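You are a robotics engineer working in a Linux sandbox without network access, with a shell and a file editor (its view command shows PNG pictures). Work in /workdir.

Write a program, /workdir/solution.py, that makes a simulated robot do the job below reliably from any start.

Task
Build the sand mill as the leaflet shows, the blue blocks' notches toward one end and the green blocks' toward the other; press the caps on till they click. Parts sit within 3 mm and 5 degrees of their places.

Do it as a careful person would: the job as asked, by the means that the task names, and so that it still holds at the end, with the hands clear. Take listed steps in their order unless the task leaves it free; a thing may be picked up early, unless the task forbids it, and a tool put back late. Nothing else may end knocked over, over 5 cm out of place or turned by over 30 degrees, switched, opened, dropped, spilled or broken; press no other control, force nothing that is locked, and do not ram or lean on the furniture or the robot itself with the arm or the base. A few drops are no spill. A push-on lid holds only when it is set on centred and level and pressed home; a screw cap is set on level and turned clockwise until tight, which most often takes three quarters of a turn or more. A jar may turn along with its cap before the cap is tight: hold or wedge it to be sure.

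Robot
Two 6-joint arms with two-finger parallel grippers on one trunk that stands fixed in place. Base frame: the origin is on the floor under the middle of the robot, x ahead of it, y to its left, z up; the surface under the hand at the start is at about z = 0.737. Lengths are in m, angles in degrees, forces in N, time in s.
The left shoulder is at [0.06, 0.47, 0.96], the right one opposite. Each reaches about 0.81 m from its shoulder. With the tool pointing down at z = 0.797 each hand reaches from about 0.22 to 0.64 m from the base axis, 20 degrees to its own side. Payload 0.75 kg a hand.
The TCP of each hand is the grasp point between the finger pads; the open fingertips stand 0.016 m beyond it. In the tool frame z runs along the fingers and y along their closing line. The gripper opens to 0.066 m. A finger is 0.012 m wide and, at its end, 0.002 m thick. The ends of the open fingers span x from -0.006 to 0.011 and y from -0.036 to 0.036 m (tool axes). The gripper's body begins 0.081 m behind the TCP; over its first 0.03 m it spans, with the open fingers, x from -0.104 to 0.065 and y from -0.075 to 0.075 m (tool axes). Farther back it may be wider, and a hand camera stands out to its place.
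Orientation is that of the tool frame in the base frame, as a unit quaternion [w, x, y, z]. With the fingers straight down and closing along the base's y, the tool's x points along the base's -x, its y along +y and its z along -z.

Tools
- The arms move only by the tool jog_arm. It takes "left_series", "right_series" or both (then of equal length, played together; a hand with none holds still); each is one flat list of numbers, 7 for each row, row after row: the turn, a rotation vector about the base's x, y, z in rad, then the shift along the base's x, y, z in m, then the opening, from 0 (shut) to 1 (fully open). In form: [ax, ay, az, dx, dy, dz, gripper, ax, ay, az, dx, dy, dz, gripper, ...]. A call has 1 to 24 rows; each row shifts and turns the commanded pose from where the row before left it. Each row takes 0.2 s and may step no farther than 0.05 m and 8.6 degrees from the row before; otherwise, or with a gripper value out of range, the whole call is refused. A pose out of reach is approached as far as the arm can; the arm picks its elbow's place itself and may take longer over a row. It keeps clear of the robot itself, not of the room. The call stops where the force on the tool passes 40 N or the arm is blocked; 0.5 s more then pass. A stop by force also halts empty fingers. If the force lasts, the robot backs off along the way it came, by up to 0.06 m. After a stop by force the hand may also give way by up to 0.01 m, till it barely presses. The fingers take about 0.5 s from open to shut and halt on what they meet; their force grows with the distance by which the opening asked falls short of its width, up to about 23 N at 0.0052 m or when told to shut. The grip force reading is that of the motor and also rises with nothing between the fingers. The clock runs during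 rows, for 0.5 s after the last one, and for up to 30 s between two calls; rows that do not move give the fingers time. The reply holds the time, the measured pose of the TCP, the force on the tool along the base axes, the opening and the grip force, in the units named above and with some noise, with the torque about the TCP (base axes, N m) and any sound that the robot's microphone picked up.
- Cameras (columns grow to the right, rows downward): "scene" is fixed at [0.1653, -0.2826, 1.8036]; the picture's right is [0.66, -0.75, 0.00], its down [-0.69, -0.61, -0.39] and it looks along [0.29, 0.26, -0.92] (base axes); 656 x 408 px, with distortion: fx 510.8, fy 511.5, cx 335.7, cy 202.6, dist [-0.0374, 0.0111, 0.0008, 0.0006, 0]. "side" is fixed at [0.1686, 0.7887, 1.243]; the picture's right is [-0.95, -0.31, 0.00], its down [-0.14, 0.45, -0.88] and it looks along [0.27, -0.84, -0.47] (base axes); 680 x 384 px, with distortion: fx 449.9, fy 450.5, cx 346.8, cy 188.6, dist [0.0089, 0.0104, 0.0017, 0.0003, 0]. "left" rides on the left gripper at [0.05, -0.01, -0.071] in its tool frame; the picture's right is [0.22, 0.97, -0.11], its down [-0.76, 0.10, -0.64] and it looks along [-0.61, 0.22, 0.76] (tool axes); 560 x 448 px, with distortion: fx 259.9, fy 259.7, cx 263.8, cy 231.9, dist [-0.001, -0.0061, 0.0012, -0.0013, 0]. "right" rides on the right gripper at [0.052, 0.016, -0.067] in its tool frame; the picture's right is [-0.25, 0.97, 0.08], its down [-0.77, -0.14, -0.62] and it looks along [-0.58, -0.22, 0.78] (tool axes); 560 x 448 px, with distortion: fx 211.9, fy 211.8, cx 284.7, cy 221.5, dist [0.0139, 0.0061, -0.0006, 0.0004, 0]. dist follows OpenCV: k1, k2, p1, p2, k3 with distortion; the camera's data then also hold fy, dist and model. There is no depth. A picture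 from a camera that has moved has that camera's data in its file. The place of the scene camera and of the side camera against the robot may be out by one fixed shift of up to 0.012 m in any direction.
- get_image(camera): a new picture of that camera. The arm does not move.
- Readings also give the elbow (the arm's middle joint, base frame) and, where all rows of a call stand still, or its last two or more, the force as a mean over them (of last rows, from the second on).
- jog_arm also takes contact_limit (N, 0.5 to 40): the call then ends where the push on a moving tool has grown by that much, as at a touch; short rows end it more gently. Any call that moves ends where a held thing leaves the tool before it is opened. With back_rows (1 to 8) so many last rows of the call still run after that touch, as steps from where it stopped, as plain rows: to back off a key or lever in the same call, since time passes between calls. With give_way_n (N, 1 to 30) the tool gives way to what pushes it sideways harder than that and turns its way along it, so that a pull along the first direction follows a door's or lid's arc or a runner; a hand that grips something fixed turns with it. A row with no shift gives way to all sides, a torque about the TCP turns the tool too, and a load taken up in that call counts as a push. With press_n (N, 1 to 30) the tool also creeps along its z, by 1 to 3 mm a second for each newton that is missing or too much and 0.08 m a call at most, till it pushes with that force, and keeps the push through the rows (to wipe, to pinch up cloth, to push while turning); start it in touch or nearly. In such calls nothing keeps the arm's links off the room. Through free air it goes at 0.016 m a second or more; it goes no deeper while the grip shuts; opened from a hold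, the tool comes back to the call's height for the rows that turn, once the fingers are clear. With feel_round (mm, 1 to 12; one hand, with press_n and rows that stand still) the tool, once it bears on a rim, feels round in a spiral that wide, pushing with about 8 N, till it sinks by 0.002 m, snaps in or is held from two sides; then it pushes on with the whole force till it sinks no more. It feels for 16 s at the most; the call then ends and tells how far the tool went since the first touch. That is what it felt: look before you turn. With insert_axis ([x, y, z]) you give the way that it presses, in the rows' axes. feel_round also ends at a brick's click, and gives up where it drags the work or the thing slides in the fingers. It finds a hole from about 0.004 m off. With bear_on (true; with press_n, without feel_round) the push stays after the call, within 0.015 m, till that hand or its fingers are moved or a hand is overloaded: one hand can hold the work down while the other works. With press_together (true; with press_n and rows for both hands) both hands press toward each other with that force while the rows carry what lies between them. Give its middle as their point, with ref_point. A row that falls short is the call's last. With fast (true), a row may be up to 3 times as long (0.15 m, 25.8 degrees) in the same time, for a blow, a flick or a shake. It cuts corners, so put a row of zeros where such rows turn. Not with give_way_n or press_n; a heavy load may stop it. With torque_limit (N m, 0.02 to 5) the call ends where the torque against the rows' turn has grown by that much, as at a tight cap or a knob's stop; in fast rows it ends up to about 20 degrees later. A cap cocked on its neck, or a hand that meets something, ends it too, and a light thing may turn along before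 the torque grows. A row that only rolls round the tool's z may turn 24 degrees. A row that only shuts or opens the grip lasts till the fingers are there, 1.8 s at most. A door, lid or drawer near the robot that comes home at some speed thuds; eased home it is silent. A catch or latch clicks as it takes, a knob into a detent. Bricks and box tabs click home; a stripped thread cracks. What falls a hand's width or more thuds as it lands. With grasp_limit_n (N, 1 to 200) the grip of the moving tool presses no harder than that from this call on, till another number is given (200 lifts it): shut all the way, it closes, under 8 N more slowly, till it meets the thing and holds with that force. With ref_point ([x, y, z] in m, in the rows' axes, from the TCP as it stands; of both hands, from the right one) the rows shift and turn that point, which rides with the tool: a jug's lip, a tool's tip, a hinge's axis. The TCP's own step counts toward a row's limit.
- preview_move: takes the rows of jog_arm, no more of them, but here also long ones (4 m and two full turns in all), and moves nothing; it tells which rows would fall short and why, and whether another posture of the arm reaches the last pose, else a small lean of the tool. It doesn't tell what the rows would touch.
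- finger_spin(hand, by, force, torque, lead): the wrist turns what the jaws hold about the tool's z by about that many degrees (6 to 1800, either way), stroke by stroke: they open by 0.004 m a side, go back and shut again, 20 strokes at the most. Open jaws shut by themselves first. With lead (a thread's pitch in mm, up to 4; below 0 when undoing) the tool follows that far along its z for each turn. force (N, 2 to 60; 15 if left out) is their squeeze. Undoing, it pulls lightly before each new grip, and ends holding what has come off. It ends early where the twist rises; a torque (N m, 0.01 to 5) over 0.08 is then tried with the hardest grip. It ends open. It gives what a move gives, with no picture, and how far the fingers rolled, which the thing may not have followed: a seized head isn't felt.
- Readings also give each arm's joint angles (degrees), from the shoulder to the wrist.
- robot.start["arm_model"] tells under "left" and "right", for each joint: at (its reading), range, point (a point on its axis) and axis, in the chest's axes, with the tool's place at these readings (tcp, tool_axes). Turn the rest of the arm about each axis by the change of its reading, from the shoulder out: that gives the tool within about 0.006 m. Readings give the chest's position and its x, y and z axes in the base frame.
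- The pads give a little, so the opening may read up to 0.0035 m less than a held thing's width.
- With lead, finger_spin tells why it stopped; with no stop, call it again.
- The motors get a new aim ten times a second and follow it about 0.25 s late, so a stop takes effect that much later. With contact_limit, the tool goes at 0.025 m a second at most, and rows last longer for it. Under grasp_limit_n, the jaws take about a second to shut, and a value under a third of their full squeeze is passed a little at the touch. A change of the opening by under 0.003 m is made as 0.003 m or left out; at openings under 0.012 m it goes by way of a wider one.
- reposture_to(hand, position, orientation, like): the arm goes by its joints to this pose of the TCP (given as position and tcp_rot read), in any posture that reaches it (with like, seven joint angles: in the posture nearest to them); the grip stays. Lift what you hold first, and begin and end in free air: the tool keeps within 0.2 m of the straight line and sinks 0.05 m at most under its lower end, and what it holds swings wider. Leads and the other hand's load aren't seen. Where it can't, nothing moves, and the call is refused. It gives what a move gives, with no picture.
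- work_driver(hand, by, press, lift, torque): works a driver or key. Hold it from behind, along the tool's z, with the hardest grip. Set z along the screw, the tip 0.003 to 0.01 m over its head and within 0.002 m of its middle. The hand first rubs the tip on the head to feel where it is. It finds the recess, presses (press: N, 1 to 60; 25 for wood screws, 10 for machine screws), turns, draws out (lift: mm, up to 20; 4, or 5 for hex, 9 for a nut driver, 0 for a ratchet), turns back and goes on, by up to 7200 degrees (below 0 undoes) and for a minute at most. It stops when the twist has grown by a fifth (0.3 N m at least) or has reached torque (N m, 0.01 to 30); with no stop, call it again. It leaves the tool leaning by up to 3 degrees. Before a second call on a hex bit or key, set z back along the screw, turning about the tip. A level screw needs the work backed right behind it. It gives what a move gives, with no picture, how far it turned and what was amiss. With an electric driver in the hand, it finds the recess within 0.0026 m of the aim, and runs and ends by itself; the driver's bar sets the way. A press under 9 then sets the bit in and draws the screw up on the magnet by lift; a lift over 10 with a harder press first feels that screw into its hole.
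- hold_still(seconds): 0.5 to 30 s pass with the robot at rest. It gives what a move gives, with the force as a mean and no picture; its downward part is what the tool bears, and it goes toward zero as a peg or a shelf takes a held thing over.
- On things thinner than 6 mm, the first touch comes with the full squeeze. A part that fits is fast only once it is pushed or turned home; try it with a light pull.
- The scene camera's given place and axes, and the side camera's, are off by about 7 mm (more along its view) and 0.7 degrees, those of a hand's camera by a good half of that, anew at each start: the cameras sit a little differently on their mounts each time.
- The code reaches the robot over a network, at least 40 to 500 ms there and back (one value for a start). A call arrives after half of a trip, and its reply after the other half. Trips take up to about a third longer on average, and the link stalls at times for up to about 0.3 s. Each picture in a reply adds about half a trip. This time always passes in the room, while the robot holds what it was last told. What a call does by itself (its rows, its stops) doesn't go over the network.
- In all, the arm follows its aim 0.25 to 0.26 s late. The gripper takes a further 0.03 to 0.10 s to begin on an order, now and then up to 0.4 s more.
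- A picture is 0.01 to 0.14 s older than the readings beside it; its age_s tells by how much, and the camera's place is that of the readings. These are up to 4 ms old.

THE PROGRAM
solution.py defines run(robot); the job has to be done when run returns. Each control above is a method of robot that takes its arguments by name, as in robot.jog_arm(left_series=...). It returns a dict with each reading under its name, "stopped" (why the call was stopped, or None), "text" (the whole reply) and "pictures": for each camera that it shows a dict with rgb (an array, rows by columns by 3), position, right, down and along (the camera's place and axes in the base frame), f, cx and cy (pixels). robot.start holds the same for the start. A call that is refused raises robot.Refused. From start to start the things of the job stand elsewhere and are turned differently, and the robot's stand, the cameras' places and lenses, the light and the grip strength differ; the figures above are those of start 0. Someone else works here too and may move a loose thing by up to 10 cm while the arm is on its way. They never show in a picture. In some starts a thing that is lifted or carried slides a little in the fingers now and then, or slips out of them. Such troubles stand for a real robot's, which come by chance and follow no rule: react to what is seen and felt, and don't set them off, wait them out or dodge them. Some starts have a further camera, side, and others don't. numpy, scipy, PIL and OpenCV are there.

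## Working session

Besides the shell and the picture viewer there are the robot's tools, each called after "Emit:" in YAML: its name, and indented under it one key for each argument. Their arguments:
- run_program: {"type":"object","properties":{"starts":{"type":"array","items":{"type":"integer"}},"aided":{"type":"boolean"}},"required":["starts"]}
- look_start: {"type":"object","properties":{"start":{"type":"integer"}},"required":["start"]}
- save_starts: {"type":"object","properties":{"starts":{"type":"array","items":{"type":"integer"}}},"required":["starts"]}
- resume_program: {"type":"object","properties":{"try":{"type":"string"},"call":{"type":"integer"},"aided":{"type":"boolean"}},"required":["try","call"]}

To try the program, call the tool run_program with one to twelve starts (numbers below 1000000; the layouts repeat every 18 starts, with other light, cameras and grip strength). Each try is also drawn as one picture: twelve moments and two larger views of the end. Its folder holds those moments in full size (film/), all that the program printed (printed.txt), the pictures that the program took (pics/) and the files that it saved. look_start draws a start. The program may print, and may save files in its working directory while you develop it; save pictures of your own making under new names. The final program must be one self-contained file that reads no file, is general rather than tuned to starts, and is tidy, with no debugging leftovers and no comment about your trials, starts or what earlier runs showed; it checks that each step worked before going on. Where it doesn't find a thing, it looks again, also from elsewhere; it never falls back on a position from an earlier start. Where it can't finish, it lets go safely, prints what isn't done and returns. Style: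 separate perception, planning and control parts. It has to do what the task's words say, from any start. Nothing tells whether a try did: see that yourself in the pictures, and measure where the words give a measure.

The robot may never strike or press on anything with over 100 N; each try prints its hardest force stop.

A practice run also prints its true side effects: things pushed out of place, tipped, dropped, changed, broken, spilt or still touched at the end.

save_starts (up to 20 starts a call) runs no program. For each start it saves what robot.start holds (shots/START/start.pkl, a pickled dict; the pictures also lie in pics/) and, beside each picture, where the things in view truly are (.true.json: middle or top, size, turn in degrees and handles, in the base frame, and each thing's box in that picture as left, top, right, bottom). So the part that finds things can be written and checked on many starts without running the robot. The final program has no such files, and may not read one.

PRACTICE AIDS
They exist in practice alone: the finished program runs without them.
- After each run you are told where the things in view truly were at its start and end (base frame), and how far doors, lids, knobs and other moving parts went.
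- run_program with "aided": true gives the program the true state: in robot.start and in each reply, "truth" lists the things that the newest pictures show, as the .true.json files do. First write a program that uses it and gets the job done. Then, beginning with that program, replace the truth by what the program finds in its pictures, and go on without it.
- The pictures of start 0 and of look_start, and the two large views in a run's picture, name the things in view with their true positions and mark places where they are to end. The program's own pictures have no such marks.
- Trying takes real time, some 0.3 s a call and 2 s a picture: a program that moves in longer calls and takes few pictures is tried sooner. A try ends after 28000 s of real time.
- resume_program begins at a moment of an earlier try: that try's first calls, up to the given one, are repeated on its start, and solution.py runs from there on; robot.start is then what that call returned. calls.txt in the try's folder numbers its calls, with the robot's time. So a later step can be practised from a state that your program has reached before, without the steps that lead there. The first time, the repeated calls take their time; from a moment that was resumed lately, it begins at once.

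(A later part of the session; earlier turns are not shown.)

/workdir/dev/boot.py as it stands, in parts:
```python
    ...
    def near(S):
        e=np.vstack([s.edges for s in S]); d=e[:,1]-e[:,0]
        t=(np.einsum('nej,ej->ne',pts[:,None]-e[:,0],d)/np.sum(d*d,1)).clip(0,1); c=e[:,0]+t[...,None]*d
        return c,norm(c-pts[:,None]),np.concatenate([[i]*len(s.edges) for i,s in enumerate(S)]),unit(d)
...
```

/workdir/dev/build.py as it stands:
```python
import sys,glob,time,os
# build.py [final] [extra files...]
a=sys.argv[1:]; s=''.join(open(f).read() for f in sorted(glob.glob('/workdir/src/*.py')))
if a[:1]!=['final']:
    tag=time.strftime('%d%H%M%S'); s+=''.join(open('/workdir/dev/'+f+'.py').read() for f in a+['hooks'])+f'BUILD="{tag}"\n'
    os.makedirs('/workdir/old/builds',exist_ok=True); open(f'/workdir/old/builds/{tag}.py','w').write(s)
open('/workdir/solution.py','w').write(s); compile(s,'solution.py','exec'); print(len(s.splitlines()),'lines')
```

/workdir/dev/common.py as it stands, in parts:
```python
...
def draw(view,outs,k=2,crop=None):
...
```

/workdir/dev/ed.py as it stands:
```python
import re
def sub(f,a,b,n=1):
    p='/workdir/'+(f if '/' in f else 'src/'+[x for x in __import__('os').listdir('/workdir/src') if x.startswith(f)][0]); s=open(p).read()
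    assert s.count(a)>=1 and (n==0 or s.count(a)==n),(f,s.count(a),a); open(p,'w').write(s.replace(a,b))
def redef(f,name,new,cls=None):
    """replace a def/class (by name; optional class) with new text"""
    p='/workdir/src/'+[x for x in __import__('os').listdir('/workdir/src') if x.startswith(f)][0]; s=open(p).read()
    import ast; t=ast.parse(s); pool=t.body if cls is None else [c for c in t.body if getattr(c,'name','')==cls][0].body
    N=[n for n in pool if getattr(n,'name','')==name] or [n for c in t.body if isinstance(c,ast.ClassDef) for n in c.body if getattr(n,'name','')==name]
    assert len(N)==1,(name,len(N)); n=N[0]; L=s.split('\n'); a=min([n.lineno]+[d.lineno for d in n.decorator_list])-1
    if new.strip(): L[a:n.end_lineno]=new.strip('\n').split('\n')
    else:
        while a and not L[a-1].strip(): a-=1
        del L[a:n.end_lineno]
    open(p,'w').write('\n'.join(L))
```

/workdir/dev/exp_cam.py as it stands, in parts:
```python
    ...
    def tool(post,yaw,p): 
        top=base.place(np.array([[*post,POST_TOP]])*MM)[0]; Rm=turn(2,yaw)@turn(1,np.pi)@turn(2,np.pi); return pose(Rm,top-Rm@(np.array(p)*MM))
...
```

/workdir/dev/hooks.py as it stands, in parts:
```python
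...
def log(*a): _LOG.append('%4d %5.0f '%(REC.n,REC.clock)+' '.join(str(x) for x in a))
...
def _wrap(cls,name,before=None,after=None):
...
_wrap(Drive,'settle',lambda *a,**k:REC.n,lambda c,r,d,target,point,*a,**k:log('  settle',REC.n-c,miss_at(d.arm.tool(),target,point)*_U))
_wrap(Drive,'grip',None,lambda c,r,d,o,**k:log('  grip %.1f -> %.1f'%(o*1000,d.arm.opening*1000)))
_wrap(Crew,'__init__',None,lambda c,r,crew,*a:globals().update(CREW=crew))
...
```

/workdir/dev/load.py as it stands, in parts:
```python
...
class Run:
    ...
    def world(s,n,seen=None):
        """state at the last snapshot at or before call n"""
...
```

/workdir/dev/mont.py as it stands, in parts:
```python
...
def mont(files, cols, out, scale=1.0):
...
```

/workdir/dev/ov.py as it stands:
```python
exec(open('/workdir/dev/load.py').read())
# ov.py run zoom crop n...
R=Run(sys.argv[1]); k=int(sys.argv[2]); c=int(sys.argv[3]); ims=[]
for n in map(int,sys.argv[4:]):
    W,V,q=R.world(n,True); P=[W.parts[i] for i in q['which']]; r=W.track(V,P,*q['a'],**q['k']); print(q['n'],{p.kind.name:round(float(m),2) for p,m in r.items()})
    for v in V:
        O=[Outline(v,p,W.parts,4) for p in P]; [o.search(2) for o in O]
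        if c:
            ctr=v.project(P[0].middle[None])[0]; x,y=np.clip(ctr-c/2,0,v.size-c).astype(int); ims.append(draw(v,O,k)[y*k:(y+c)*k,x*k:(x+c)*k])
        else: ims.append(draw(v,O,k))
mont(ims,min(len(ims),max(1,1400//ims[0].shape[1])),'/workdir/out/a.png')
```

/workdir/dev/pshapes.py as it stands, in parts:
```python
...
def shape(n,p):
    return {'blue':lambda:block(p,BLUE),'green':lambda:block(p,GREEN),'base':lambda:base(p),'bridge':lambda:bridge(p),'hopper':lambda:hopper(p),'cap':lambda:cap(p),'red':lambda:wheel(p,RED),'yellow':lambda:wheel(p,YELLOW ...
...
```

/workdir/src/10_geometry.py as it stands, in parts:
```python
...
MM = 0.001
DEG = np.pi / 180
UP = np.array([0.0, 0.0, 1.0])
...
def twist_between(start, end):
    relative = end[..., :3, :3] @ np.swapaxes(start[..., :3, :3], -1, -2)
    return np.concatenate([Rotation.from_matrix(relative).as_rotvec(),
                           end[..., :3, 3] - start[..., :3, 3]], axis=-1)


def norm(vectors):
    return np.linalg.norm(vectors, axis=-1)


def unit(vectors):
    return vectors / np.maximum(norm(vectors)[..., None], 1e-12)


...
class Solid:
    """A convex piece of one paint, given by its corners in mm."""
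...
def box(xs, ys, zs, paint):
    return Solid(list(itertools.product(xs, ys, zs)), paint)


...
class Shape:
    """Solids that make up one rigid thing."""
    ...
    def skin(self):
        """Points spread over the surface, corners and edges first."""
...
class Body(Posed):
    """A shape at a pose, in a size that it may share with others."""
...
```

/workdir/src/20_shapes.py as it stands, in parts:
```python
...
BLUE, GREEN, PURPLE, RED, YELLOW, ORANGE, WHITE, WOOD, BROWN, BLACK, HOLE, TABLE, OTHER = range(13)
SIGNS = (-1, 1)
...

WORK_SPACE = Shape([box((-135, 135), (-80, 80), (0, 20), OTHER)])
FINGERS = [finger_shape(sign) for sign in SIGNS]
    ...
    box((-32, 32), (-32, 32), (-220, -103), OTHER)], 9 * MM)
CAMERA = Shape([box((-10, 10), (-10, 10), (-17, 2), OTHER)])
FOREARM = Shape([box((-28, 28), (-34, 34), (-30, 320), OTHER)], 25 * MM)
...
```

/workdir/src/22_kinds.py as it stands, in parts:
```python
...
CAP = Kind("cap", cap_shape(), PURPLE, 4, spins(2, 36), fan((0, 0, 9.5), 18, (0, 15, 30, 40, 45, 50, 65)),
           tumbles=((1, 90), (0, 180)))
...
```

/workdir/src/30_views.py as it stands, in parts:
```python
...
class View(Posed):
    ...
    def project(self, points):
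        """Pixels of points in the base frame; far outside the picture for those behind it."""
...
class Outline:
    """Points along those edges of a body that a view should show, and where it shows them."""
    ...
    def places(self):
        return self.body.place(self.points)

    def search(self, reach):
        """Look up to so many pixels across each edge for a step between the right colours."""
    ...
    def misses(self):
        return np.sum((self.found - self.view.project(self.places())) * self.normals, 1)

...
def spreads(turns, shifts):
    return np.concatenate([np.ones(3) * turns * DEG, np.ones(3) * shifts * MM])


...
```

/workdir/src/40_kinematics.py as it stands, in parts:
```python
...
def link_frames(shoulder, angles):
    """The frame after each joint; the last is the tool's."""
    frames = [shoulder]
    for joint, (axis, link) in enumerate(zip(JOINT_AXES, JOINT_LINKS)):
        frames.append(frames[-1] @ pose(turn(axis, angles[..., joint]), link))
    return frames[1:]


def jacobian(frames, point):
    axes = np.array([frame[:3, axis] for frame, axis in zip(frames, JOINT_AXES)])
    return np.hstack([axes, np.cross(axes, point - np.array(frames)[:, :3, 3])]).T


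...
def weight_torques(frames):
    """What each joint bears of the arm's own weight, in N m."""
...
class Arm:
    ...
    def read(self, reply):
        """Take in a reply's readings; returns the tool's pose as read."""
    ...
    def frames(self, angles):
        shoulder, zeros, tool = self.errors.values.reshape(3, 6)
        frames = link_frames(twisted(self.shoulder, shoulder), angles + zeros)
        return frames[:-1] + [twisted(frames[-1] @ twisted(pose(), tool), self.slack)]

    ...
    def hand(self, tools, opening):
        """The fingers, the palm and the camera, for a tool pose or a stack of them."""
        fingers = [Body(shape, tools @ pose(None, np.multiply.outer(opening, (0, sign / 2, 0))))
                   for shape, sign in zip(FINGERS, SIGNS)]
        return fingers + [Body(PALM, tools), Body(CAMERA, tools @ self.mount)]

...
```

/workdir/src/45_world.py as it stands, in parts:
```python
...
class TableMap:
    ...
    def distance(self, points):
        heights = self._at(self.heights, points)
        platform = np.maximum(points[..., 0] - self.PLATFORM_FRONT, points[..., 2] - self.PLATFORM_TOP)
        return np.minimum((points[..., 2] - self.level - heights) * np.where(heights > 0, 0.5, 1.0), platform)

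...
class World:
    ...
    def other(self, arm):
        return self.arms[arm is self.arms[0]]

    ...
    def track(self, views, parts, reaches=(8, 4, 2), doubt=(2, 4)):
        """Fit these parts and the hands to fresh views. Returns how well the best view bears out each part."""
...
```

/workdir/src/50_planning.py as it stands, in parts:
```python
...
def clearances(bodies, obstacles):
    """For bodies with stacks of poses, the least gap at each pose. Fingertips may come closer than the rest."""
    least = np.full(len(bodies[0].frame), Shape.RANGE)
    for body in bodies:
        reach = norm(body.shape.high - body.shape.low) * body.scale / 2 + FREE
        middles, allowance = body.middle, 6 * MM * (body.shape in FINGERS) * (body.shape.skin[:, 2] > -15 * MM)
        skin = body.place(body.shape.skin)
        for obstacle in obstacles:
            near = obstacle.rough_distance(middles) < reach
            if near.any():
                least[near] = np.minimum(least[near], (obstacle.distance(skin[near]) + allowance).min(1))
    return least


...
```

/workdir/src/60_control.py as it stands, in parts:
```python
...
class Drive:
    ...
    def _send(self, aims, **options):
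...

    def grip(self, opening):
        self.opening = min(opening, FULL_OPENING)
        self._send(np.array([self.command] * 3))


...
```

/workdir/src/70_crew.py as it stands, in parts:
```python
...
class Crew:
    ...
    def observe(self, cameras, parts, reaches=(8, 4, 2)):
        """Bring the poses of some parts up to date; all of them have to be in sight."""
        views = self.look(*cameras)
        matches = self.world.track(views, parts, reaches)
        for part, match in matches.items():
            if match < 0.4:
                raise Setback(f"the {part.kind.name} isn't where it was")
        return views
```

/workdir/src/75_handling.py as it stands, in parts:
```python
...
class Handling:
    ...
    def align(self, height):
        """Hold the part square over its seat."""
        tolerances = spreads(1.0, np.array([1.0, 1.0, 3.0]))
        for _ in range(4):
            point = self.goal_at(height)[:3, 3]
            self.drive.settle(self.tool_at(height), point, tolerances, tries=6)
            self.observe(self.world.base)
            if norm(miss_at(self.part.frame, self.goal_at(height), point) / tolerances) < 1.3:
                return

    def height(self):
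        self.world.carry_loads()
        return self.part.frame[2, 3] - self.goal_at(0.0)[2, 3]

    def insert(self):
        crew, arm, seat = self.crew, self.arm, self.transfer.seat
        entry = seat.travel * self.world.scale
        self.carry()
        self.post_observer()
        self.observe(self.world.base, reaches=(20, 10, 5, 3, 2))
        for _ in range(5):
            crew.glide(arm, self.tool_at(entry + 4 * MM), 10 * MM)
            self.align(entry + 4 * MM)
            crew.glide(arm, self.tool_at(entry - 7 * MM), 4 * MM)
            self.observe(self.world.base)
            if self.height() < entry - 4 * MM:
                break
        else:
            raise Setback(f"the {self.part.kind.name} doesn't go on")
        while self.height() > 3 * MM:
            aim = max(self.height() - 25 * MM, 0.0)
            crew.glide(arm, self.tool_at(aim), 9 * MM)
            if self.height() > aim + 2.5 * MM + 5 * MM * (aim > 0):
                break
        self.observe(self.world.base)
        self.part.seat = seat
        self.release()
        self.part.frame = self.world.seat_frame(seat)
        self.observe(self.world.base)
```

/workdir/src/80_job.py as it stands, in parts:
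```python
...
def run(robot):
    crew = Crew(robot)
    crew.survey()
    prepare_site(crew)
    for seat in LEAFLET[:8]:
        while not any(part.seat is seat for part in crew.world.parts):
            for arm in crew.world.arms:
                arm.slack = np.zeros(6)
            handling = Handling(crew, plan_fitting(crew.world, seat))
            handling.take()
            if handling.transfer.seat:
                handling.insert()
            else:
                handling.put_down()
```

View /workdir/runs/014_start15/film.png

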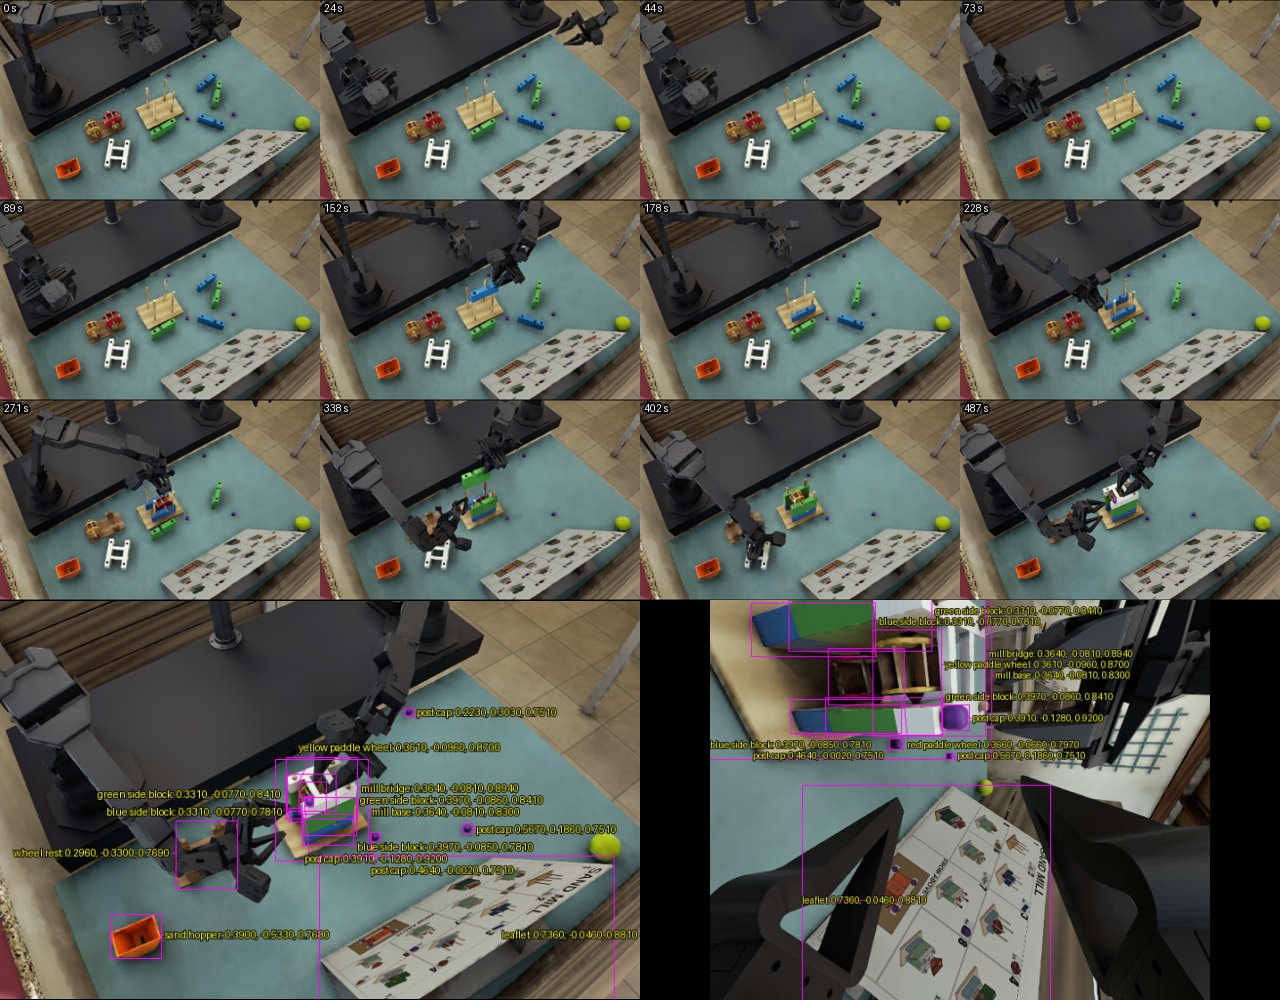

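```bash
cd /workdir && cat > /tmp/e.py <<'E'
import sys; sys.path.insert(0,'dev')
from ed import *
sub('20','''WORK_SPACE = Shape(''','''def camera_shape(side):
    """A hand's camera on its stalk, in the tool's frame."""
    ball = 8.5 * unit(np.array([corner for corner in itertools.product((-1, 0, 1), repeat=3) if any(corner)]))
    return Shape([Solid(np.vstack([ball + (53.5, -16 * side, -76), ball + (22, -3 * side, -98)]), OTHER)], 5 * MM)


WORK_SPACE = Shape(''')
sub('20','CAMERA = Shape([box((-10, 10), (-10, 10), (-17, 2), OTHER)])','CAMERAS = {side: camera_shape(side) for side in SIGNS}')
sub('40','Body(CAMERA, tools @ self.mount)','Body(CAMERAS[self.side], tools)')
sub('50','''        middles, allowance = body.middle, 6 * MM * (body.shape in FINGERS) * (body.shape.skin[:, 2] > -15 * MM)
''','''        middles, tips = body.middle, (body.shape in FINGERS) * (body.shape.skin[:, 2] > -15 * MM)
''')
sub('50','''                least[near] = np.minimum(least[near], (obstacle.distance(skin[near]) + allowance).min(1))
''','''                gaps = obstacle.distance(skin[near])
                least[near] = np.minimum(least[near], (gaps + tips * np.minimum(2.5 * gaps, 9 * MM)).min(1))
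''')
redef('60','_aims','''
    def _aims(self, path, leans, loads=0.0):
        """The poses to command, with each joint leaning from -1 to 1 against its friction and bearing a further load."""
        torques = weight_torques(link_frames(self.arm.shoulder, path)) + loads
        play = self.PLAY + self.PLAY_UNDER_LOAD * abs(torques)
        trims = self.trims.mean(0) + leans * np.diff(self.trims, axis=0) / 2
        return link_frames(self.arm.shoulder, path - self.SAG * torques + leans * play + trims)[-1]
''')
sub('60','''    def grip(self, opening):''','''    def bear_down(self, angles, point, forces):
        """From a posture in which the tool rests on a point, push straight down with one force after the other."""
        loads = np.outer(forces, UP @ jacobian(self.arm.frames(angles), point)[3:])
        self._send(self._aims(np.tile(angles, (len(forces), 1)), (-loads * self.SAG / self.PLAY).clip(-1, 1), loads))

    def grip(self, opening):''')
sub('75','''        tolerances = spreads(1.0, np.array([1.0, 1.0, 3.0]))
''','''        half_span = norm(self.part.shape.high - self.part.shape.low) / 2
        tolerances = spreads(min(1.25 * MM / half_span / DEG, 2.0), np.array([1.0, 1.0, 3.0]))
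''')
sub('75','''    def insert(self):''','''    def press(self):
        """Bear down harder and harder till the cap clicks."""
        angles, point = self.arm.angles, self.part.middle
        self.drive.heard = ""
        for force in range(6, 33, 6):
            self.drive.bear_down(angles, point, force - np.array([4, 2, 0, 0]))
            if "click" in self.drive.heard:
                break
        self.drive.bear_down(self.arm.angles, point, np.linspace(force, 0, 4))
        return "click" in self.drive.heard

    def insert(self):''')
sub('75','''        while self.height() > 3 * MM:
''','''        if self.part.kind is CAP:
            self.press()
        while self.height() > 3 * MM and self.part.kind is not CAP:
''')
sub('80','LEAFLET[:8]','LEAFLET')
sub('70','if match < 0.4:','if match < 0.3:')
sub('dev/hooks.py',"_wrap(Drive,'grip'","_wrap(Drive,'bear_down',None,lambda c,r,d,an,pt,f:log('  bear %.0f moved'%f[-1],twist_between(d.arm.tool(an),d.arm.tool())*_U,'F',np.array(REC.last[d.arm.name+'_force'])))\n_wrap(Drive,'grip'")
E
python3 /tmp/e.py; echo "    crew.park(*crew.world.arms)" >> src/80_job.py; python3 dev/build.py
```

```text
2070 lines
```

Emit:
run_program:
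  starts: [15,3]
  aided: true

```text
start 15: the program ran to its end; ended at 672 s after 479 calls; force stops 0; side effects: none; picture: runs/016_start15/film.png
truly, at the start (base frame, m): mill base middle [0.362, -0.082, 0.83], turned -97.0 degrees; blue side block middle [0.371, 0.187, 0.766], turned -84.0 degrees; blue side block middle [0.542, 0.064, 0.766], turned 33.0 degrees; green side block middle [0.456, 0.17, 0.778], turned -50.0 degrees; green side block middle [0.459, -0.131, 0.778], turned 88.0 degrees; red paddle wheel middle [0.3, -0.288, 0.79], turned 84.0 degrees; yellow paddle wheel middle [0.291, -0.376, 0.79], turned 84.0 degrees; mill bridge middle [0.436, -0.341, 0.759], turned -39.0 degrees; sand hopper middle [0.39, -0.533, 0.768], turned 81.0 degrees; post cap middle [0.22, 0.07, 0.751], turned -101.0 degrees; post cap middle [0.223, 0.303, 0.751], turned 161.0 degrees; post cap middle [0.464, -0.002, 0.751], turned 17.0 degrees; post cap middle [0.567, 0.186, 0.751], turned -32.0 degrees; wheel rest middle [0.296, -0.329, 0.769], turned -96.0 degrees
truly, at the end (base frame, m): mill base middle [0.359, -0.081, 0.83], turned -97.0 degrees; blue side block middle [0.393, -0.085, 0.781], turned 83.0 degrees; blue side block middle [0.327, -0.077, 0.781], turned 83.0 degrees; green side block middle [0.326, -0.077, 0.841], turned 83.0 degrees; green side block middle [0.392, -0.086, 0.841], turned 83.0 degrees; red paddle wheel middle [0.361, -0.067, 0.797], turned 83.0 degrees; yellow paddle wheel middle [0.358, -0.097, 0.87], turned 83.0 degrees; mill bridge middle [0.359, -0.081, 0.894], turned -97.0 degrees; sand hopper middle [0.39, -0.533, 0.768], turned 81.0 degrees; post cap middle [0.387, -0.128, 0.919],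 turned 175.0 degrees; post cap middle [0.289, 0.28, 0.751], turned 160.0 degrees; post cap middle [0.321, -0.12, 0.919], turned 9.0 degrees; post cap middle [0.397, -0.043, 0.919], turned -52.0 degrees; wheel rest middle [0.296, -0.33, 0.769], turned -96.0 degrees
truly, parts that move: sand pail handle turns from 93 (shut) to -93 (open) degrees: 93 at the start, 93 to 93 on the way, 93 at the end
^^^^^^^^^^^^^^^^^^^^^^^^^^^^^^^^^^^^^^^^^^^^^^
  File "solution.py", line 1782, in observe
    raise Setback(f"the {part.kind.name} isn't where it was")
<run_path>.Setback: the cap isn't where it was

cpu 48 pics 194 calls 479 setbacks 1

start 3: the program ran to its end; ended at 155 s after 56 calls; force stops 0; side effects: none; picture: runs/016_start3/film.png
truly, at the start (base frame, m): mill base middle [0.394, -0.065, 0.84], turned 97.0 degrees; blue side block middle [0.309, 0.228, 0.77], turned -57.0 degrees; blue side block middle [0.393, 0.169, 0.77], turned 86.0 degrees; green side block middle [0.437, 0.218, 0.783], turned -86.0 degrees; green side block middle [0.53, 0.075, 0.783], turned -86.0 degrees; red paddle wheel middle [0.335, -0.259, 0.796], turned 95.0 degrees; yellow paddle wheel middle [0.344, -0.356, 0.796], turned 95.0 degrees; mill bridge middle [0.559, -0.313, 0.761], turned 9.0 degrees; sand hopper middle [0.563, -0.52, 0.772], turned 113.0 degrees; post cap middle [0.34, 0.495, 0.753], turned 133.0 degrees; post cap middle [0.495, 0.286, 0.753], turned 97.0 degrees; post cap middle [0.318, 0.096, 0.753], turned -173.0 degrees; post cap middle [0.556, 0.155, 0.753], turned 151.0 degrees; wheel rest middle [0.339, -0.305, 0.773], turned -85.0 degrees; tennis ball middle [0.784, 0.441, 0.778], turned -59.0 degrees
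truly, at the end (base frame, m): mill base middle [0.394, -0.065, 0.84], turned 97.0 degrees; blue side block middle [0.309, 0.226, 0.77], turned -53.0 degrees; blue side block middle [0.393, 0.169, 0.77], turned 86.0 degrees; green side block middle [0.437, 0.218, 0.783], turned -86.0 degrees; green side block middle [0.53, 0.075, 0.783], turned -86.0 degrees; red paddle wheel middle [0.335, -0.259, 0.796], turned 95.0 degrees; yellow paddle wheel middle [0.344, -0.356, 0.796], turned 95.0 degrees; mill bridge middle [0.559, -0.313, 0.761], turned 9.0 degrees; sand hopper middle [0.563, -0.52, 0.772], turned 113.0 degrees; post cap middle [0.34, 0.495, 0.753], turned 133.0 degrees; post cap middle [0.495, 0.286, 0.753], turned 97.0 degrees; post cap middle [0.318, 0.096, 0.753], turned -173.0 degrees; post cap middle [0.556, 0.155, 0.753], turned 151.0 degrees; wheel rest middle [0.339, -0.305, 0.773], turned -85.0 degrees
truly, parts that move: sand pail handle turns from 93 (shut) to -93 (open) degrees: 93 at the start, 93 to 93 on the way, 93 at the end
ed short: {reply['stopped'] or 'out of reach'}")
<run_path>.Setback: the left arm stopped short: stopped in row 6 (left hand): the held thing left the tool; the commanded pose is now the measured one

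cpu 34 pics 24 calls 56 setbacks 1
```

```bash
cd /workdir && awk '/TRANSFER cap/{f=1} f' runs/016_start15/log.txt | cut -c1-190 | head -150; sed -n 7,22p runs/016_start3/log.txt | cut -c1-250
```

```text
 288 443 TRANSFER cap right seat cost 6.2 from [214.3 71.1] to [383.6 -126.4] spot [0. 0. 9.5] tilt 14 lean 0
 288 443 seize
 292 458 see r cap 0.85 d[0.1 -0.2 -0.1] e[-6. 1. -1.] slack[0. 0. 0.6]
 293 460 glide z799 miss [-0.2 0.3 0.2 -1.6 1.2 0.2] F [1.1 3. 3.2]
 294 460 see r cap 0.88 d[-0. -0.6 0.1] e[-6.6 1.2 -1. ] slack[0.1 -0. 1. ]
 295 462 glide z761 miss [-0.2 0.3 -0. -0.7 0.2 -0.5] F [1.9 4.8 4.9]
 296 462 see r cap 0.83 d[-0.2 -0.1 0. ] e[-6.6 1.2 -1. ] slack[0.1 -0. 1. ]
 296 462 settle 0 [-0.2 0.3 -0.2 -0.8 0.2 -0.6]
 297 464 grip 0.0 -> 15.6
 298 466 glide z796 miss [0.1 0.2 0.1 -1.2 -0.7 -1.8] F [1.3 3.3 -5.3]
 299 466 see r cap 0.84 d[-0.2 -2.1 0. -0.2 -0.4 -0.5] e[-6.2 0.9 -0. ] slack[0. -0. 0.7]
 299 466 insert
 299 466 carry
 304 477 see rl cap 0.86 d[-0.1 -2.4 -0. -0. 0.1 -0.3] e[-5.8 0.9 -1.9] bas 0.90 d[0.1 0.2 -0.5] e[-5.3 0.9 -0.1]-0.4 slack[0.3 0.2 -0.8]
 305 479 glide z941 miss [0.9 -0.4 0. -0.7 2.3 3.8] F [-1.6 -2.1 0.7]
 305 479 align
 307 481 settle 2 [-0. -0.4 -0.2 0.2 0.1 0.1]
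 309 481 see rl cap 0.85 d[-0.1 -2.1 0. 0.4 0.4 -0.8] e[-5.6 0.5 -1.5] bas 0.88 d[-0.2 -0.1 -0.2] e[-5.5 0.6 -0.2]-0.7 slack[0.4 0.5 -1.3]
 310 483 glide z929 miss [-0.1 -0. -0.1 -0.3 -0.6 -0.2] F [-0.7 -1.2 3.8]
 312 483 see rl cap 0.84 d[-0.1 -1.1 0. -0.5 -0.3 0.3] e[-5.7 0.5 -1.5] bas 0.85 d[-0.1 -0.2 0.3] e[-5.6 0.9 -0.2]-0.7 slack[0.6 0.3 -1. ]
 312 483 press
 313 485 bear 6 moved [-0.2 0.2 0. -0.2 -0.2 -0.8] F [-4.4 -4.9 3.9]
 314 487 bear 12 moved [-0.2 0.2 0. 0.1 0.1 -1.3] F [-1.8 -0.3 9.5]
 315 488 bear 18 moved [-0.2 0.2 0. 0.2 0.1 -1.4] F [-0.1 0.7 13.4]
 316 490 ## ['heard: snap']
 316 490 bear 24 moved [-0.4 0.3 0.2 0.1 -0.2 -2.9] F [-2. -2.1 16.4]
 317 491 bear 30 moved [-0.6 0.4 0.1 0.1 -0.2 -3. ] F [-4.9 -5.2 19.7]
 318 492 bear 0 moved [-0.2 0.1 0.1 -0.1 -0. 0.4] F [2.5 2.9 -1.5]
 320 492 see rl cap 0.84 d[-0. -3.8 -0. -0.2 -0. -1. ] e[-5.8 -0.1 -0.9] bas 0.85 d[0.1 0.1 -0.2] e[-5.6 0.8 -0.2]-0.7 slack[0.6 0.5 -0.9]
 320 492 release
 321 494 grip 30.6 -> 30.6
 324 496 see rl cap 0.88 d[0.1 0. 0.1 0.5 0.2 0.5] e[-6.1 0.1 -1. ] bas 0.88 d[0.1 -0. 0.3] e[-5.6 1.1 -0.2]-0.6 slack[0.6 0.2 -0.3]
 324 496 TRANSFER cap left seat cost 8.3 from [458.6 -2. ] to [317.7 -119.1] spot [0. 0. 9.5] tilt 50 lean 0
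 324 496 seize
 327 505 see l cap 0.71 d[-0.1 0.6 -2.2] e[-4.9 -2.2 -1. ] slack[-0.1 0.2 0.6]
 328 507 glide z759 miss [0.1 0.2 -0.3 -1.1 0.2 -1. ] F [-7.7 7.2 4.2]
 329 507 see l cap 0.50 d[-0. 0.1 0.3] e[-4.7 -1.9 -0.9] slack[-0. 0.1 0. ]
 329 507 settle 0 [0.1 0.1 -0.3 -0.9 0.7 -0.3]
 330 509 grip 0.0 -> 15.4
 331 510 glide z795 miss [-0.2 0. -0.1 -1.6 0.8 -0.2] F [8.4 -6.9 -7.2]
 332 510 see l cap 0.81 d[0.1 0.2 -0. -0.1 0.2 -0.6] e[-5.4 -1.3 -0.3] slack[-0. 0.1 0. ]
 332 510 insert
 332 510 carry
 336 519 see lr cap 0.81 d[0.1 -1. -0.1 0.4 -0.4 -1.2] e[-6.5 0.9 -0.3] bas 0.88 d[0.3 -1. 0.9] e[-6.6 2. -0.2]-0.3 slack[-0. 0.3 -0.3]
 337 521 glide z939 miss [-0.5 -0.1 -0.3 0.4 -1.6 1.1] F [-2.5 5.4 1.8]
 337 521 align
 339 523 settle 2 [-0.1 -0.2 -0.3 0.1 -0.3 -0.1]
 341 523 see lr cap 0.76 d[0.2 -1. -0.3 0.1 -0.2 -0.4] e[-6.7 1.4 0.6] bas 0.81 d[-0.1 0.4 -0.2] e[-6.2 1.8 -0.3]-0.4 slack[-0.4 0.3 -0.3]
 343 526 settle 2 [1.2 0.2 -0.1 -0.1 -0.1 -0.7]
 345 526 see lr cap 0.81 d[0.1 1.9 -0.1 0.3 -0.1 -0.3] e[-6.7 1.9 -0.2] bas 0.82 d[-0. -0.1 -0.2] e[-6.3 1.6 -0.3]-0.4 slack[-0.3 0.3 -0.3]
 346 528 glide z928 miss [0.3 0.1 0.1 0. 1. -6.6] F [-1. 1.7 7.6]
 348 528 see lr cap 0.75 d[0.3 -1.3 -0.3 -0.1 -0.1 -0.2] e[-7.1 1.5 -0. ] bas 0.83 d[0.3 0.4 -0.2] e[-5.8 1.4 -0.3]-0.2 slack[-0.4 0.3 -0.3]
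 349 529 glide z939 miss [-0. -0.2 -0.3 -0.4 -0.4 1.4] F [1.6 0.3 -4.8]
 349 529 align
 349 529 settle 0 [-0. -0.2 -0.3 -0.3 -0.4 1.3]
 351 529 see lr cap 0.70 d[0.1 0.6 -0.1 0.1 -0. -0.1] e[-6.9 1.4 0.9] bas 0.83 d[0.1 -0.7 -0.3] e[-6.5 1.1 -0.2]-0.1 slack[-0.4 0.3 -0.3]
 352 531 settle 1 [-0. -0.4 0.2 0.4 0.4 -0.3]
 354 531 see lr cap 0.76 d[-0. 1.3 -0. 0.1 -0. 0.1] e[-6.3 1.9 0.3] bas 0.82 d[0. -0.5 -0.2] e[-7.1 0.9 -0.2]-0.1 slack[-0.3 0.3 -0.3]
 355 533 glide z928 miss [0.5 -0.2 -0.3 -1. 2.2 -6.6] F [0.8 -2.3 8.5]
 357 533 see lr cap 0.79 d[0.1 -2.6 -0.1 -1.4 0. 0.3] e[-6.5 0.1 0.8] bas 0.78 d[0. 0.3 -0. ] e[-6.7 0.9 -0.2]-0.1 slack[-0.3 0.2 -0.3]
 358 535 glide z938 miss [0. -0.1 0.1 2.7 0.5 3.6] F [0.7 -2.3 -5.4]
 358 535 align
 359 536 settle 1 [0.1 0.7 -0.4 -0.3 0.1 0.3]
 361 536 see lr cap 0.77 d[0.1 1.9 -0.1 0.2 0.2 -0.8] e[-6.4 1.6 0.3] bas 0.87 d[-0.9 -1.7 0.4] e[-6.5 0.3 -0.2]0.0 slack[0. 0.2 -0.3]
 367 543 settle 6 [-2.1 0.4 -0.4 0.6 -0.6 0.6]
 369 543 see lr cap 0.85 d[-0.3 5.7 0.5 1. -0.2 -0.2] e[-6.4 2. 0. ] bas 0.82 d[-0.1 -0.5 -0.4] e[-7. -0.1 -0.3]-0.0 slack[0. 0.4 -0.2]
 375 550 settle 6 [-2.9 0.8 -1.7 -0.9 -1. 1.2]
 377 550 see lr cap 0.83 d[-0.1 2.2 0.1 0.7 -0.2 -0.8] e[-6.6 2.1 -0.3] bas 0.84 d[-0. 0.2 0.3] e[-6.8 0.2 -0.2]-0.1 slack[-0.2 0.3 -0.4]
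 383 557 settle 6 [-2.8 1.1 -1.1 -0.4 0.6 0.2]
 385 557 see lr cap 0.84 d[-0.1 1.1 0.2 0.3 0.2 -0.3] e[-6.5 2.3 -0.1] bas 0.84 d[-0. 0.1 0.2] e[-6.7 0.3 -0.2]-0.1 slack[-0.2 0.1 -0.5]
 386 559 glide z927 miss [-0.1 0.1 -0.2 -0.1 -1.1 -0.9] F [0.5 0. 3.5]
 388 559 see lr cap 0.60 d[-0. -0.4 -0.1 -0.2 0. 0.2] e[-6.7 2.2 0.4] bas 0.83 d[0. 0.4 0.2] e[-6.3 0.5 -0.2]-0.1 slack[-0.3 -0. -0.2]
 388 559 press
 389 561 bear 6 moved [-0.3 -0. 0. 0.1 -0. -0.2] F [-1.6 3.7 6.2]
 390 562 ## ['heard: snap']
 390 562 bear 12 moved [0.1 0. 0.1 0.2 0.4 -1.1] F [-0.7 -1.3 7.8]
 391 564 bear 18 moved [0.1 0.1 -0. 0.5 0.2 -1.2] F [-4.9 6.7 13.8]
 392 565 bear 24 moved [-0.2 0.2 -0.1 0.6 -0. -1.4] F [-1.3 4. 19.2]
 393 567 bear 30 moved [-0.1 0.3 -0. 0.7 -0. -1.9] F [-2.7 3.6 22.3]
 394 568 bear 0 moved [-0.2 0.2 -0.1 -0.3 0.1 -0. ] F [3.6 -6.2 -1.4]
 396 568 see lr cap 0.44 d[-0.1 -0.6 0.2 -0.2 0.2 -1.2] e[-6. 3. 0.3] bas 0.86 d[-0. 0.2 0.2] e[-6.1 0.7 -0.2]-0.1 slack[-0.3 -0.2 -0.2]
 396 568 release
 397 570 grip 30.6 -> 30.4
 400 572 see lr cap 0.90 d[-0. 0. 0.1 -0.1 0. 0.8] e[-6.3 1.9 -0.7] bas 0.84 d[0.1 0.3 -0.3] e[-5.8 0.4 -0.1]-0.0 slack[-0.6 0.6 -0.6]
 400 572 TRANSFER cap left seat cost 8.2 from [562.5 185.2] to [391.2 -42.5] spot [0. 0. 9.5] tilt 15 lean 0
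 400 572 seize
 404 587 see l cap 0.86 d[-0.2 -0.2 -0.3] e[-4.6 -1.1 -1. ] slack[0. 0. 0.1]
 405 589 glide z759 miss [0.4 -0.2 -0.4 -1.4 -1.9 0.4] F [-10.1 5.3 4.1]
 406 589 see l cap 0.81 d[-0.2 -1.3 0.5] e[-6. -0.5 -0.9] slack[0.1 -0. 0.1]
 408 591 settle 2 [1. -0.7 0. -0.9 0.3 0. ]
 409 593 grip 0.0 -> 15.6
 410 594 glide z794 miss [0. 0.1 0. -0.2 0.2 -0.2] F [3.1 -0.3 -4.3]
 411 594 see l cap 0.64 d[0. -1.7 0. -1.2 0. 2. ] e[-5. 1. -3.1] slack[0.1 -0. 0.1]
 411 594 insert
 411 594 carry
 415 604 see lr cap 0.83 d[-0.4 -0.2 -0. 1.4 0.3 -2.5] e[-6.3 0.5 0. ] bas 0.86 d[-0.1 -0.1 -1.1] e[-5.9 -0.7 -0.3]-0.1 slack[0.2 0.2 0.6]
 416 606 glide z939 miss [0.1 -0. 0.1 -0.6 0.3 -0.3] F [12.6 -15.9 1.3]
 416 606 align
 416 606 settle 0 [0.1 -0. 0.1 -0.6 0.3 -0.3]
 418 606 see lr cap 0.77 d[0.3 -1.2 0.1 0.2 -0.3 -0.3] e[-6. 0.7 1.2] bas 0.86 d[0. -0. 0.4] e[-5.9 -0.3 -0.3]-0.1 slack[0.1 0.2 0.9]
 423 612 settle 5 [-1.1 0.2 -0.1 -0.1 0.4 1.4]
 425 612 see lr cap 0.80 d[0.1 -0.9 0.1 -0.6 -0.1 0.6] e[-5.8 1.2 -0.2] bas 0.89 d[0. 0.1 -0.1] e[-5.8 -0.4 -0.2]-0.0 slack[0. 0.1 0.8]
 431 619 settle 6 [-1.6 0.9 -0.5 -0.1 -0.4 2.4]
 433 619 see lr cap 0.82 d[0.1 -2. 0.1 -0.1 -0.1 -0.3] e[-5.8 1. 0.5] bas 0.91 d[-0. 0.2 -0.6] e[-5.6 -1.1 -0.2]-0.0 slack[-0.2 0.4 0.2]
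 437 624 settle 4 [-1.5 -0.1 -0. 0.1 0.2 1.5]
 439 624 see lr cap 0.79 d[0.1 -0.3 0.1 0.4 -0.1 -0.7] e[-5.3 1.2 0.6] bas 0.76 d[0. -0.3 0.9] e[-5.9 -0.2 -0.3]-0.0 slack[0.1 0.3 0.4]
 440 626 glide z927 miss [1. 0.6 -0.1 -0.7 1.9 -9.7] F [8.8 -10.7 5.2]
 442 626 see lr cap 0.81 d[-0.1 0. -0. 0.2 -0. -0.2] e[-5.1 0.7 1.7] bas 0.89 d[0.1 0.2 -0.1] e[-5.7 -0.2 -0.3]0.1 slack[0. 0.2 0.8]
 443 627 glide z937 miss [0.1 0. -0.1 -0.4 0.1 1. ] F [-8.8 12.2 -1.7]
 443 627 align
 443 627 settle 0 [0.1 0. -0.1 -0.4 0.2 1. ]
 445 627 see lr cap 0.77 d[0. -0.3 0. -0.5 0. 0.6] e[-6. 0.8 0.4] bas 0.84 d[-0.1 -0.4 -0.4] e[-6. -0.6 -0.2]0.0 slack[0.3 0.2 0.8]
 450 633 settle 5 [-0.5 -0.2 0.1 -0.1 -0.2 -1.6]
 452 633 see lr cap 0.80 d[-0.3 1.3 -0.1 0.8 -0.1 -0.7] e[-5. 0.2 1.6] bas 0.85 d[-0. 0.1 0.4] e[-5.9 -0.3 -0.3]0.0 slack[0.1 0.2 0.6]
 453 636 glide z926 miss [0.8 0.4 -0.1 -3. 1. -8.5] F [1.5 -0.8 10.2]
 455 636 see lr cap 0.75 d[-0.1 -0.4 0. 0.3 0.2 -0.5] e[-6. 0. 0.1] bas 0.90 d[-0. 0.4 0.3] e[-6.5 1. -1.2]-0.0 slack[0.1 -0.2 -0.6]
 456 637 glide z937 miss [-0.2 -0.1 0.2 0.2 0.5 3.9] F [10.9 -12.8 -0.3]
 456 637 align
 457 638 settle 1 [-0. 0. 0.2 0.3 0.3 0.8]
 459 638 see lr cap 0.82 d[0.2 -1.5 0.1 0.6 -0.2 -1.1] e[-5.5 -0.3 1. ] bas 0.92 d[0. -0.4 -0.2] e[-5.9 -0.2 -0.2]0.0 slack[0.1 0.1 -1.2]
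 460 640 glide z924 miss [0.3 0.1 -0.1 -0.9 0.1 -2.1] F [8.5 -11.9 2.3]
 462 640 see lr cap 0.75 d[-0.1 0.8 0. 0.7 -0.2 -0.4] e[-5.9 -0.8 1.4] bas 0.92 d[-0.1 0. 0.4] e[-5.9 0.2 -0.2]-0.1 slack[-0. -0. -2.]
 462 640 press
 463 642 bear 6 moved [-0.2 0. 0.1 -0. -0. -0.3] F [1.2 -2.6 9.3]
 464 644 ## ['heard: snap']
 464 644 bear 12 moved [0. -0.1 0. -0. 0.3 -1.1] F [-4.1 5.8 8.4]
 465 645 bear 18 moved [0. -0.1 0. -0. 0.2 -1.3] F [-4.3 4. 13.9]
 466 646 bear 24 moved [0.2 -0.1 -0.1 0.1 0.2 -1.3] F [-6.3 7.9 16.8]
 467 648 bear 30 moved [0.2 -0.1 -0.1 0.2 0.1 -1.4] F [-4.9 5.5 22.8]
 468 649 bear 0 moved [-0. -0. 0. -0.2 -0. 0.3] F [6.7 -8.5 5. ]
 470 649 see lr cap 0.75 d[-0.1 -0.2 -0.1 -0. -0. 0.1] e[-4.9 -0.8 1. ] bas 0.94 d[0. 0.3 -0.4] e[-5.6 -0.1 -0.2]-0.1 slack[-0.1 -0.1 -2.2]
 470 649 release
 471 651 grip 30.6 -> 30.6
 474 653 see lr cap 0.88 d[-0.1 0. -0.1 0. 0.1 0.8] e[-5.5 -0.1 -0.7] bas 0.93 d[-0.1 -0.1 -0.3] e[-5.7 -0.3 -0.1]-0.1 slack[0.1 -0.3 -2.1]
 474 653 TRANSFER cap left seat cost 5.4 from [218.7 304. ] to [325.7 -35.1] spot [0. 0. 9.5] tilt 15 lean 0
 474 653 seize
 479 671 see l cap 0.00 d[-0. 0. 0.] e[-70.3 24. -0.9] slack[0. 0. 0.]
 479 671 !!SETBACK the cap isn't where it was
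 479 671 Traceback (most recent call last):
  File "solution.py", line 2062, in run
    try: _run(REC)
         ~~~~^^^^^
  File "solution.py", line 1978, in run
    handling.take()
    ~~~~~~~~~~~~~^^
  File "solution.py", line 1828, in take
    self.arm.hold = self.seize()
                    ~~~~~~~~~~^^
  File "solution.py", line 2027, in g
    r=f(*a,**k)
  50 113 survey 14 scale 1.009 ['scene', 'side']
  50 113 TRANSFER blue block left table cost 10.4 from [308.3 230.8] to [250. 140.] spot [0. 0. 36.] tilt 0 lean 0
  50 113 seize
  52 146 see l blu 0.98 d[-0.1 -0.1 0. ] e[-0.7 2.9 -1.6]0.5 slack[0. -0. -0.6]
  53 150 glide z788 miss [-0.1 0.1 0.3 -0.5 -0.3 -1.3] F [0.4 -0.8 3.2]
  54 150 see l blu 0.97 d[0. 0.2 -0.1] e[-0.6 2.8 -1.6]0.5 slack[-0. 0. -0.9]
  54 150 settle 0 [-0.4 -0. 0.4 -0.3 -0.4 -1. ]
  55 152 grip 0.0 -> 19.4
  56 155 ## ['stopped in row 6 (left hand): the held thing left the tool; the commanded pose is now the measured one']
  56 155 !!SETBACK the left arm stopped short: stopped in row 6 (left hand): the held thing left the tool; the commanded pose is now the measured one
  56 155 Traceback (most recent call last):
  File "solution.py", line 2062, in run
    try: _run(REC)
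         ~~~~^^^^^
  File "solution.py", line 1978, in run
    handling.take()
```

```bash
cd /workdir && export OMP_NUM_THREADS=1 OPENBLAS_NUM_THREADS=1; python3 dev/ov.py 16_15 4 110 304 345 439
```

```text
304 {'cap': 0.86, 'base': 0.9}
345 {'cap': 0.81, 'base': 0.82}
439 {'cap': 0.79, 'base': 0.76}
```

View /workdir/out/a.png

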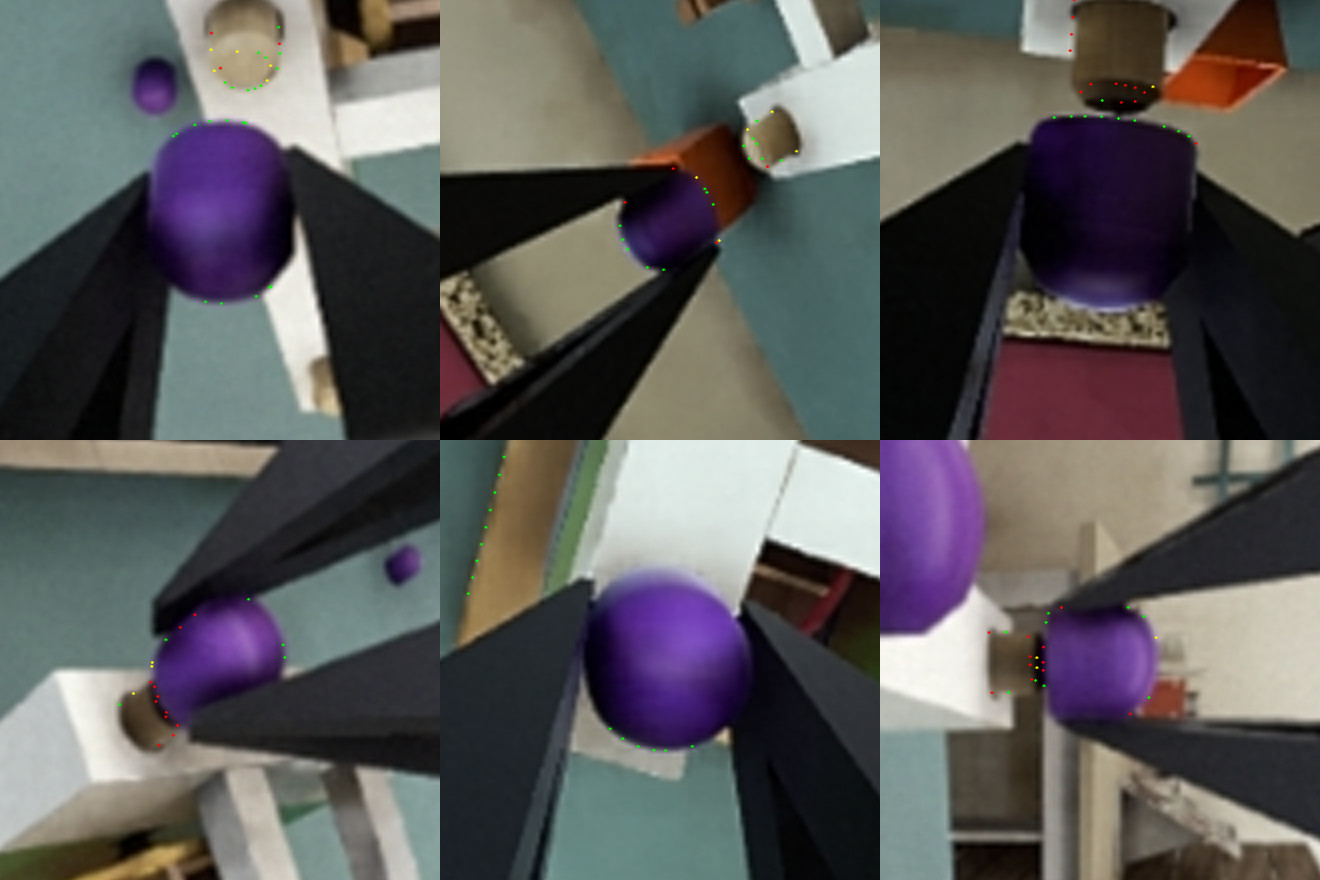

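```bash
cd /workdir && export OMP_NUM_THREADS=1 OPENBLAS_NUM_THREADS=1; cat > dev/t_cap.py <<'E'
exec(open('/workdir/dev/load.py').read())
R=Run('16_15'); ims=[]
for n in map(int,sys.argv[1:]):
    W,V,q=R.world(n,True); P=[W.parts[i] for i in q['which']]; r=W.track(V,P,*q['a'],**q['k'])
    for v in V:
        O=[Outline(v,p,W.parts,1.5) for p in P]; [o.search(2) for o in O]
        o=O[1]; near=norm(o.places()-P[0].middle)<0.045
        print(n,v.name,len(o.points),near.sum(),'q',o.quality[near].round(1),'m',o.misses()[near].round(1),o.paints[:,near].tolist())
        k=6;c=76; ctr=v.project(P[0].frame[None,:3,3])[0]; x,y=np.clip(ctr-c/2,0,v.size-c).astype(int); ims.append(draw(v,O,k)[y*k:(y+c)*k,x*k:(x+c)*k])
mont(ims,3,'/workdir/out/a.png')
E
python3 dev/t_cap.py 309 345 415
```

```text
Traceback (most recent call last):
  File "/workdir/dev/t_cap.py", line 8, in <module>
    print(n,v.name,len(o.points),near.sum(),'q',o.quality[near].round(1),'m',o.misses()[near].round(1),o.paints[:,near].tolist())
            ^^^^^^
AttributeError: 'View' object has no attribute 'name'. Did you mean: 'frame'?
```

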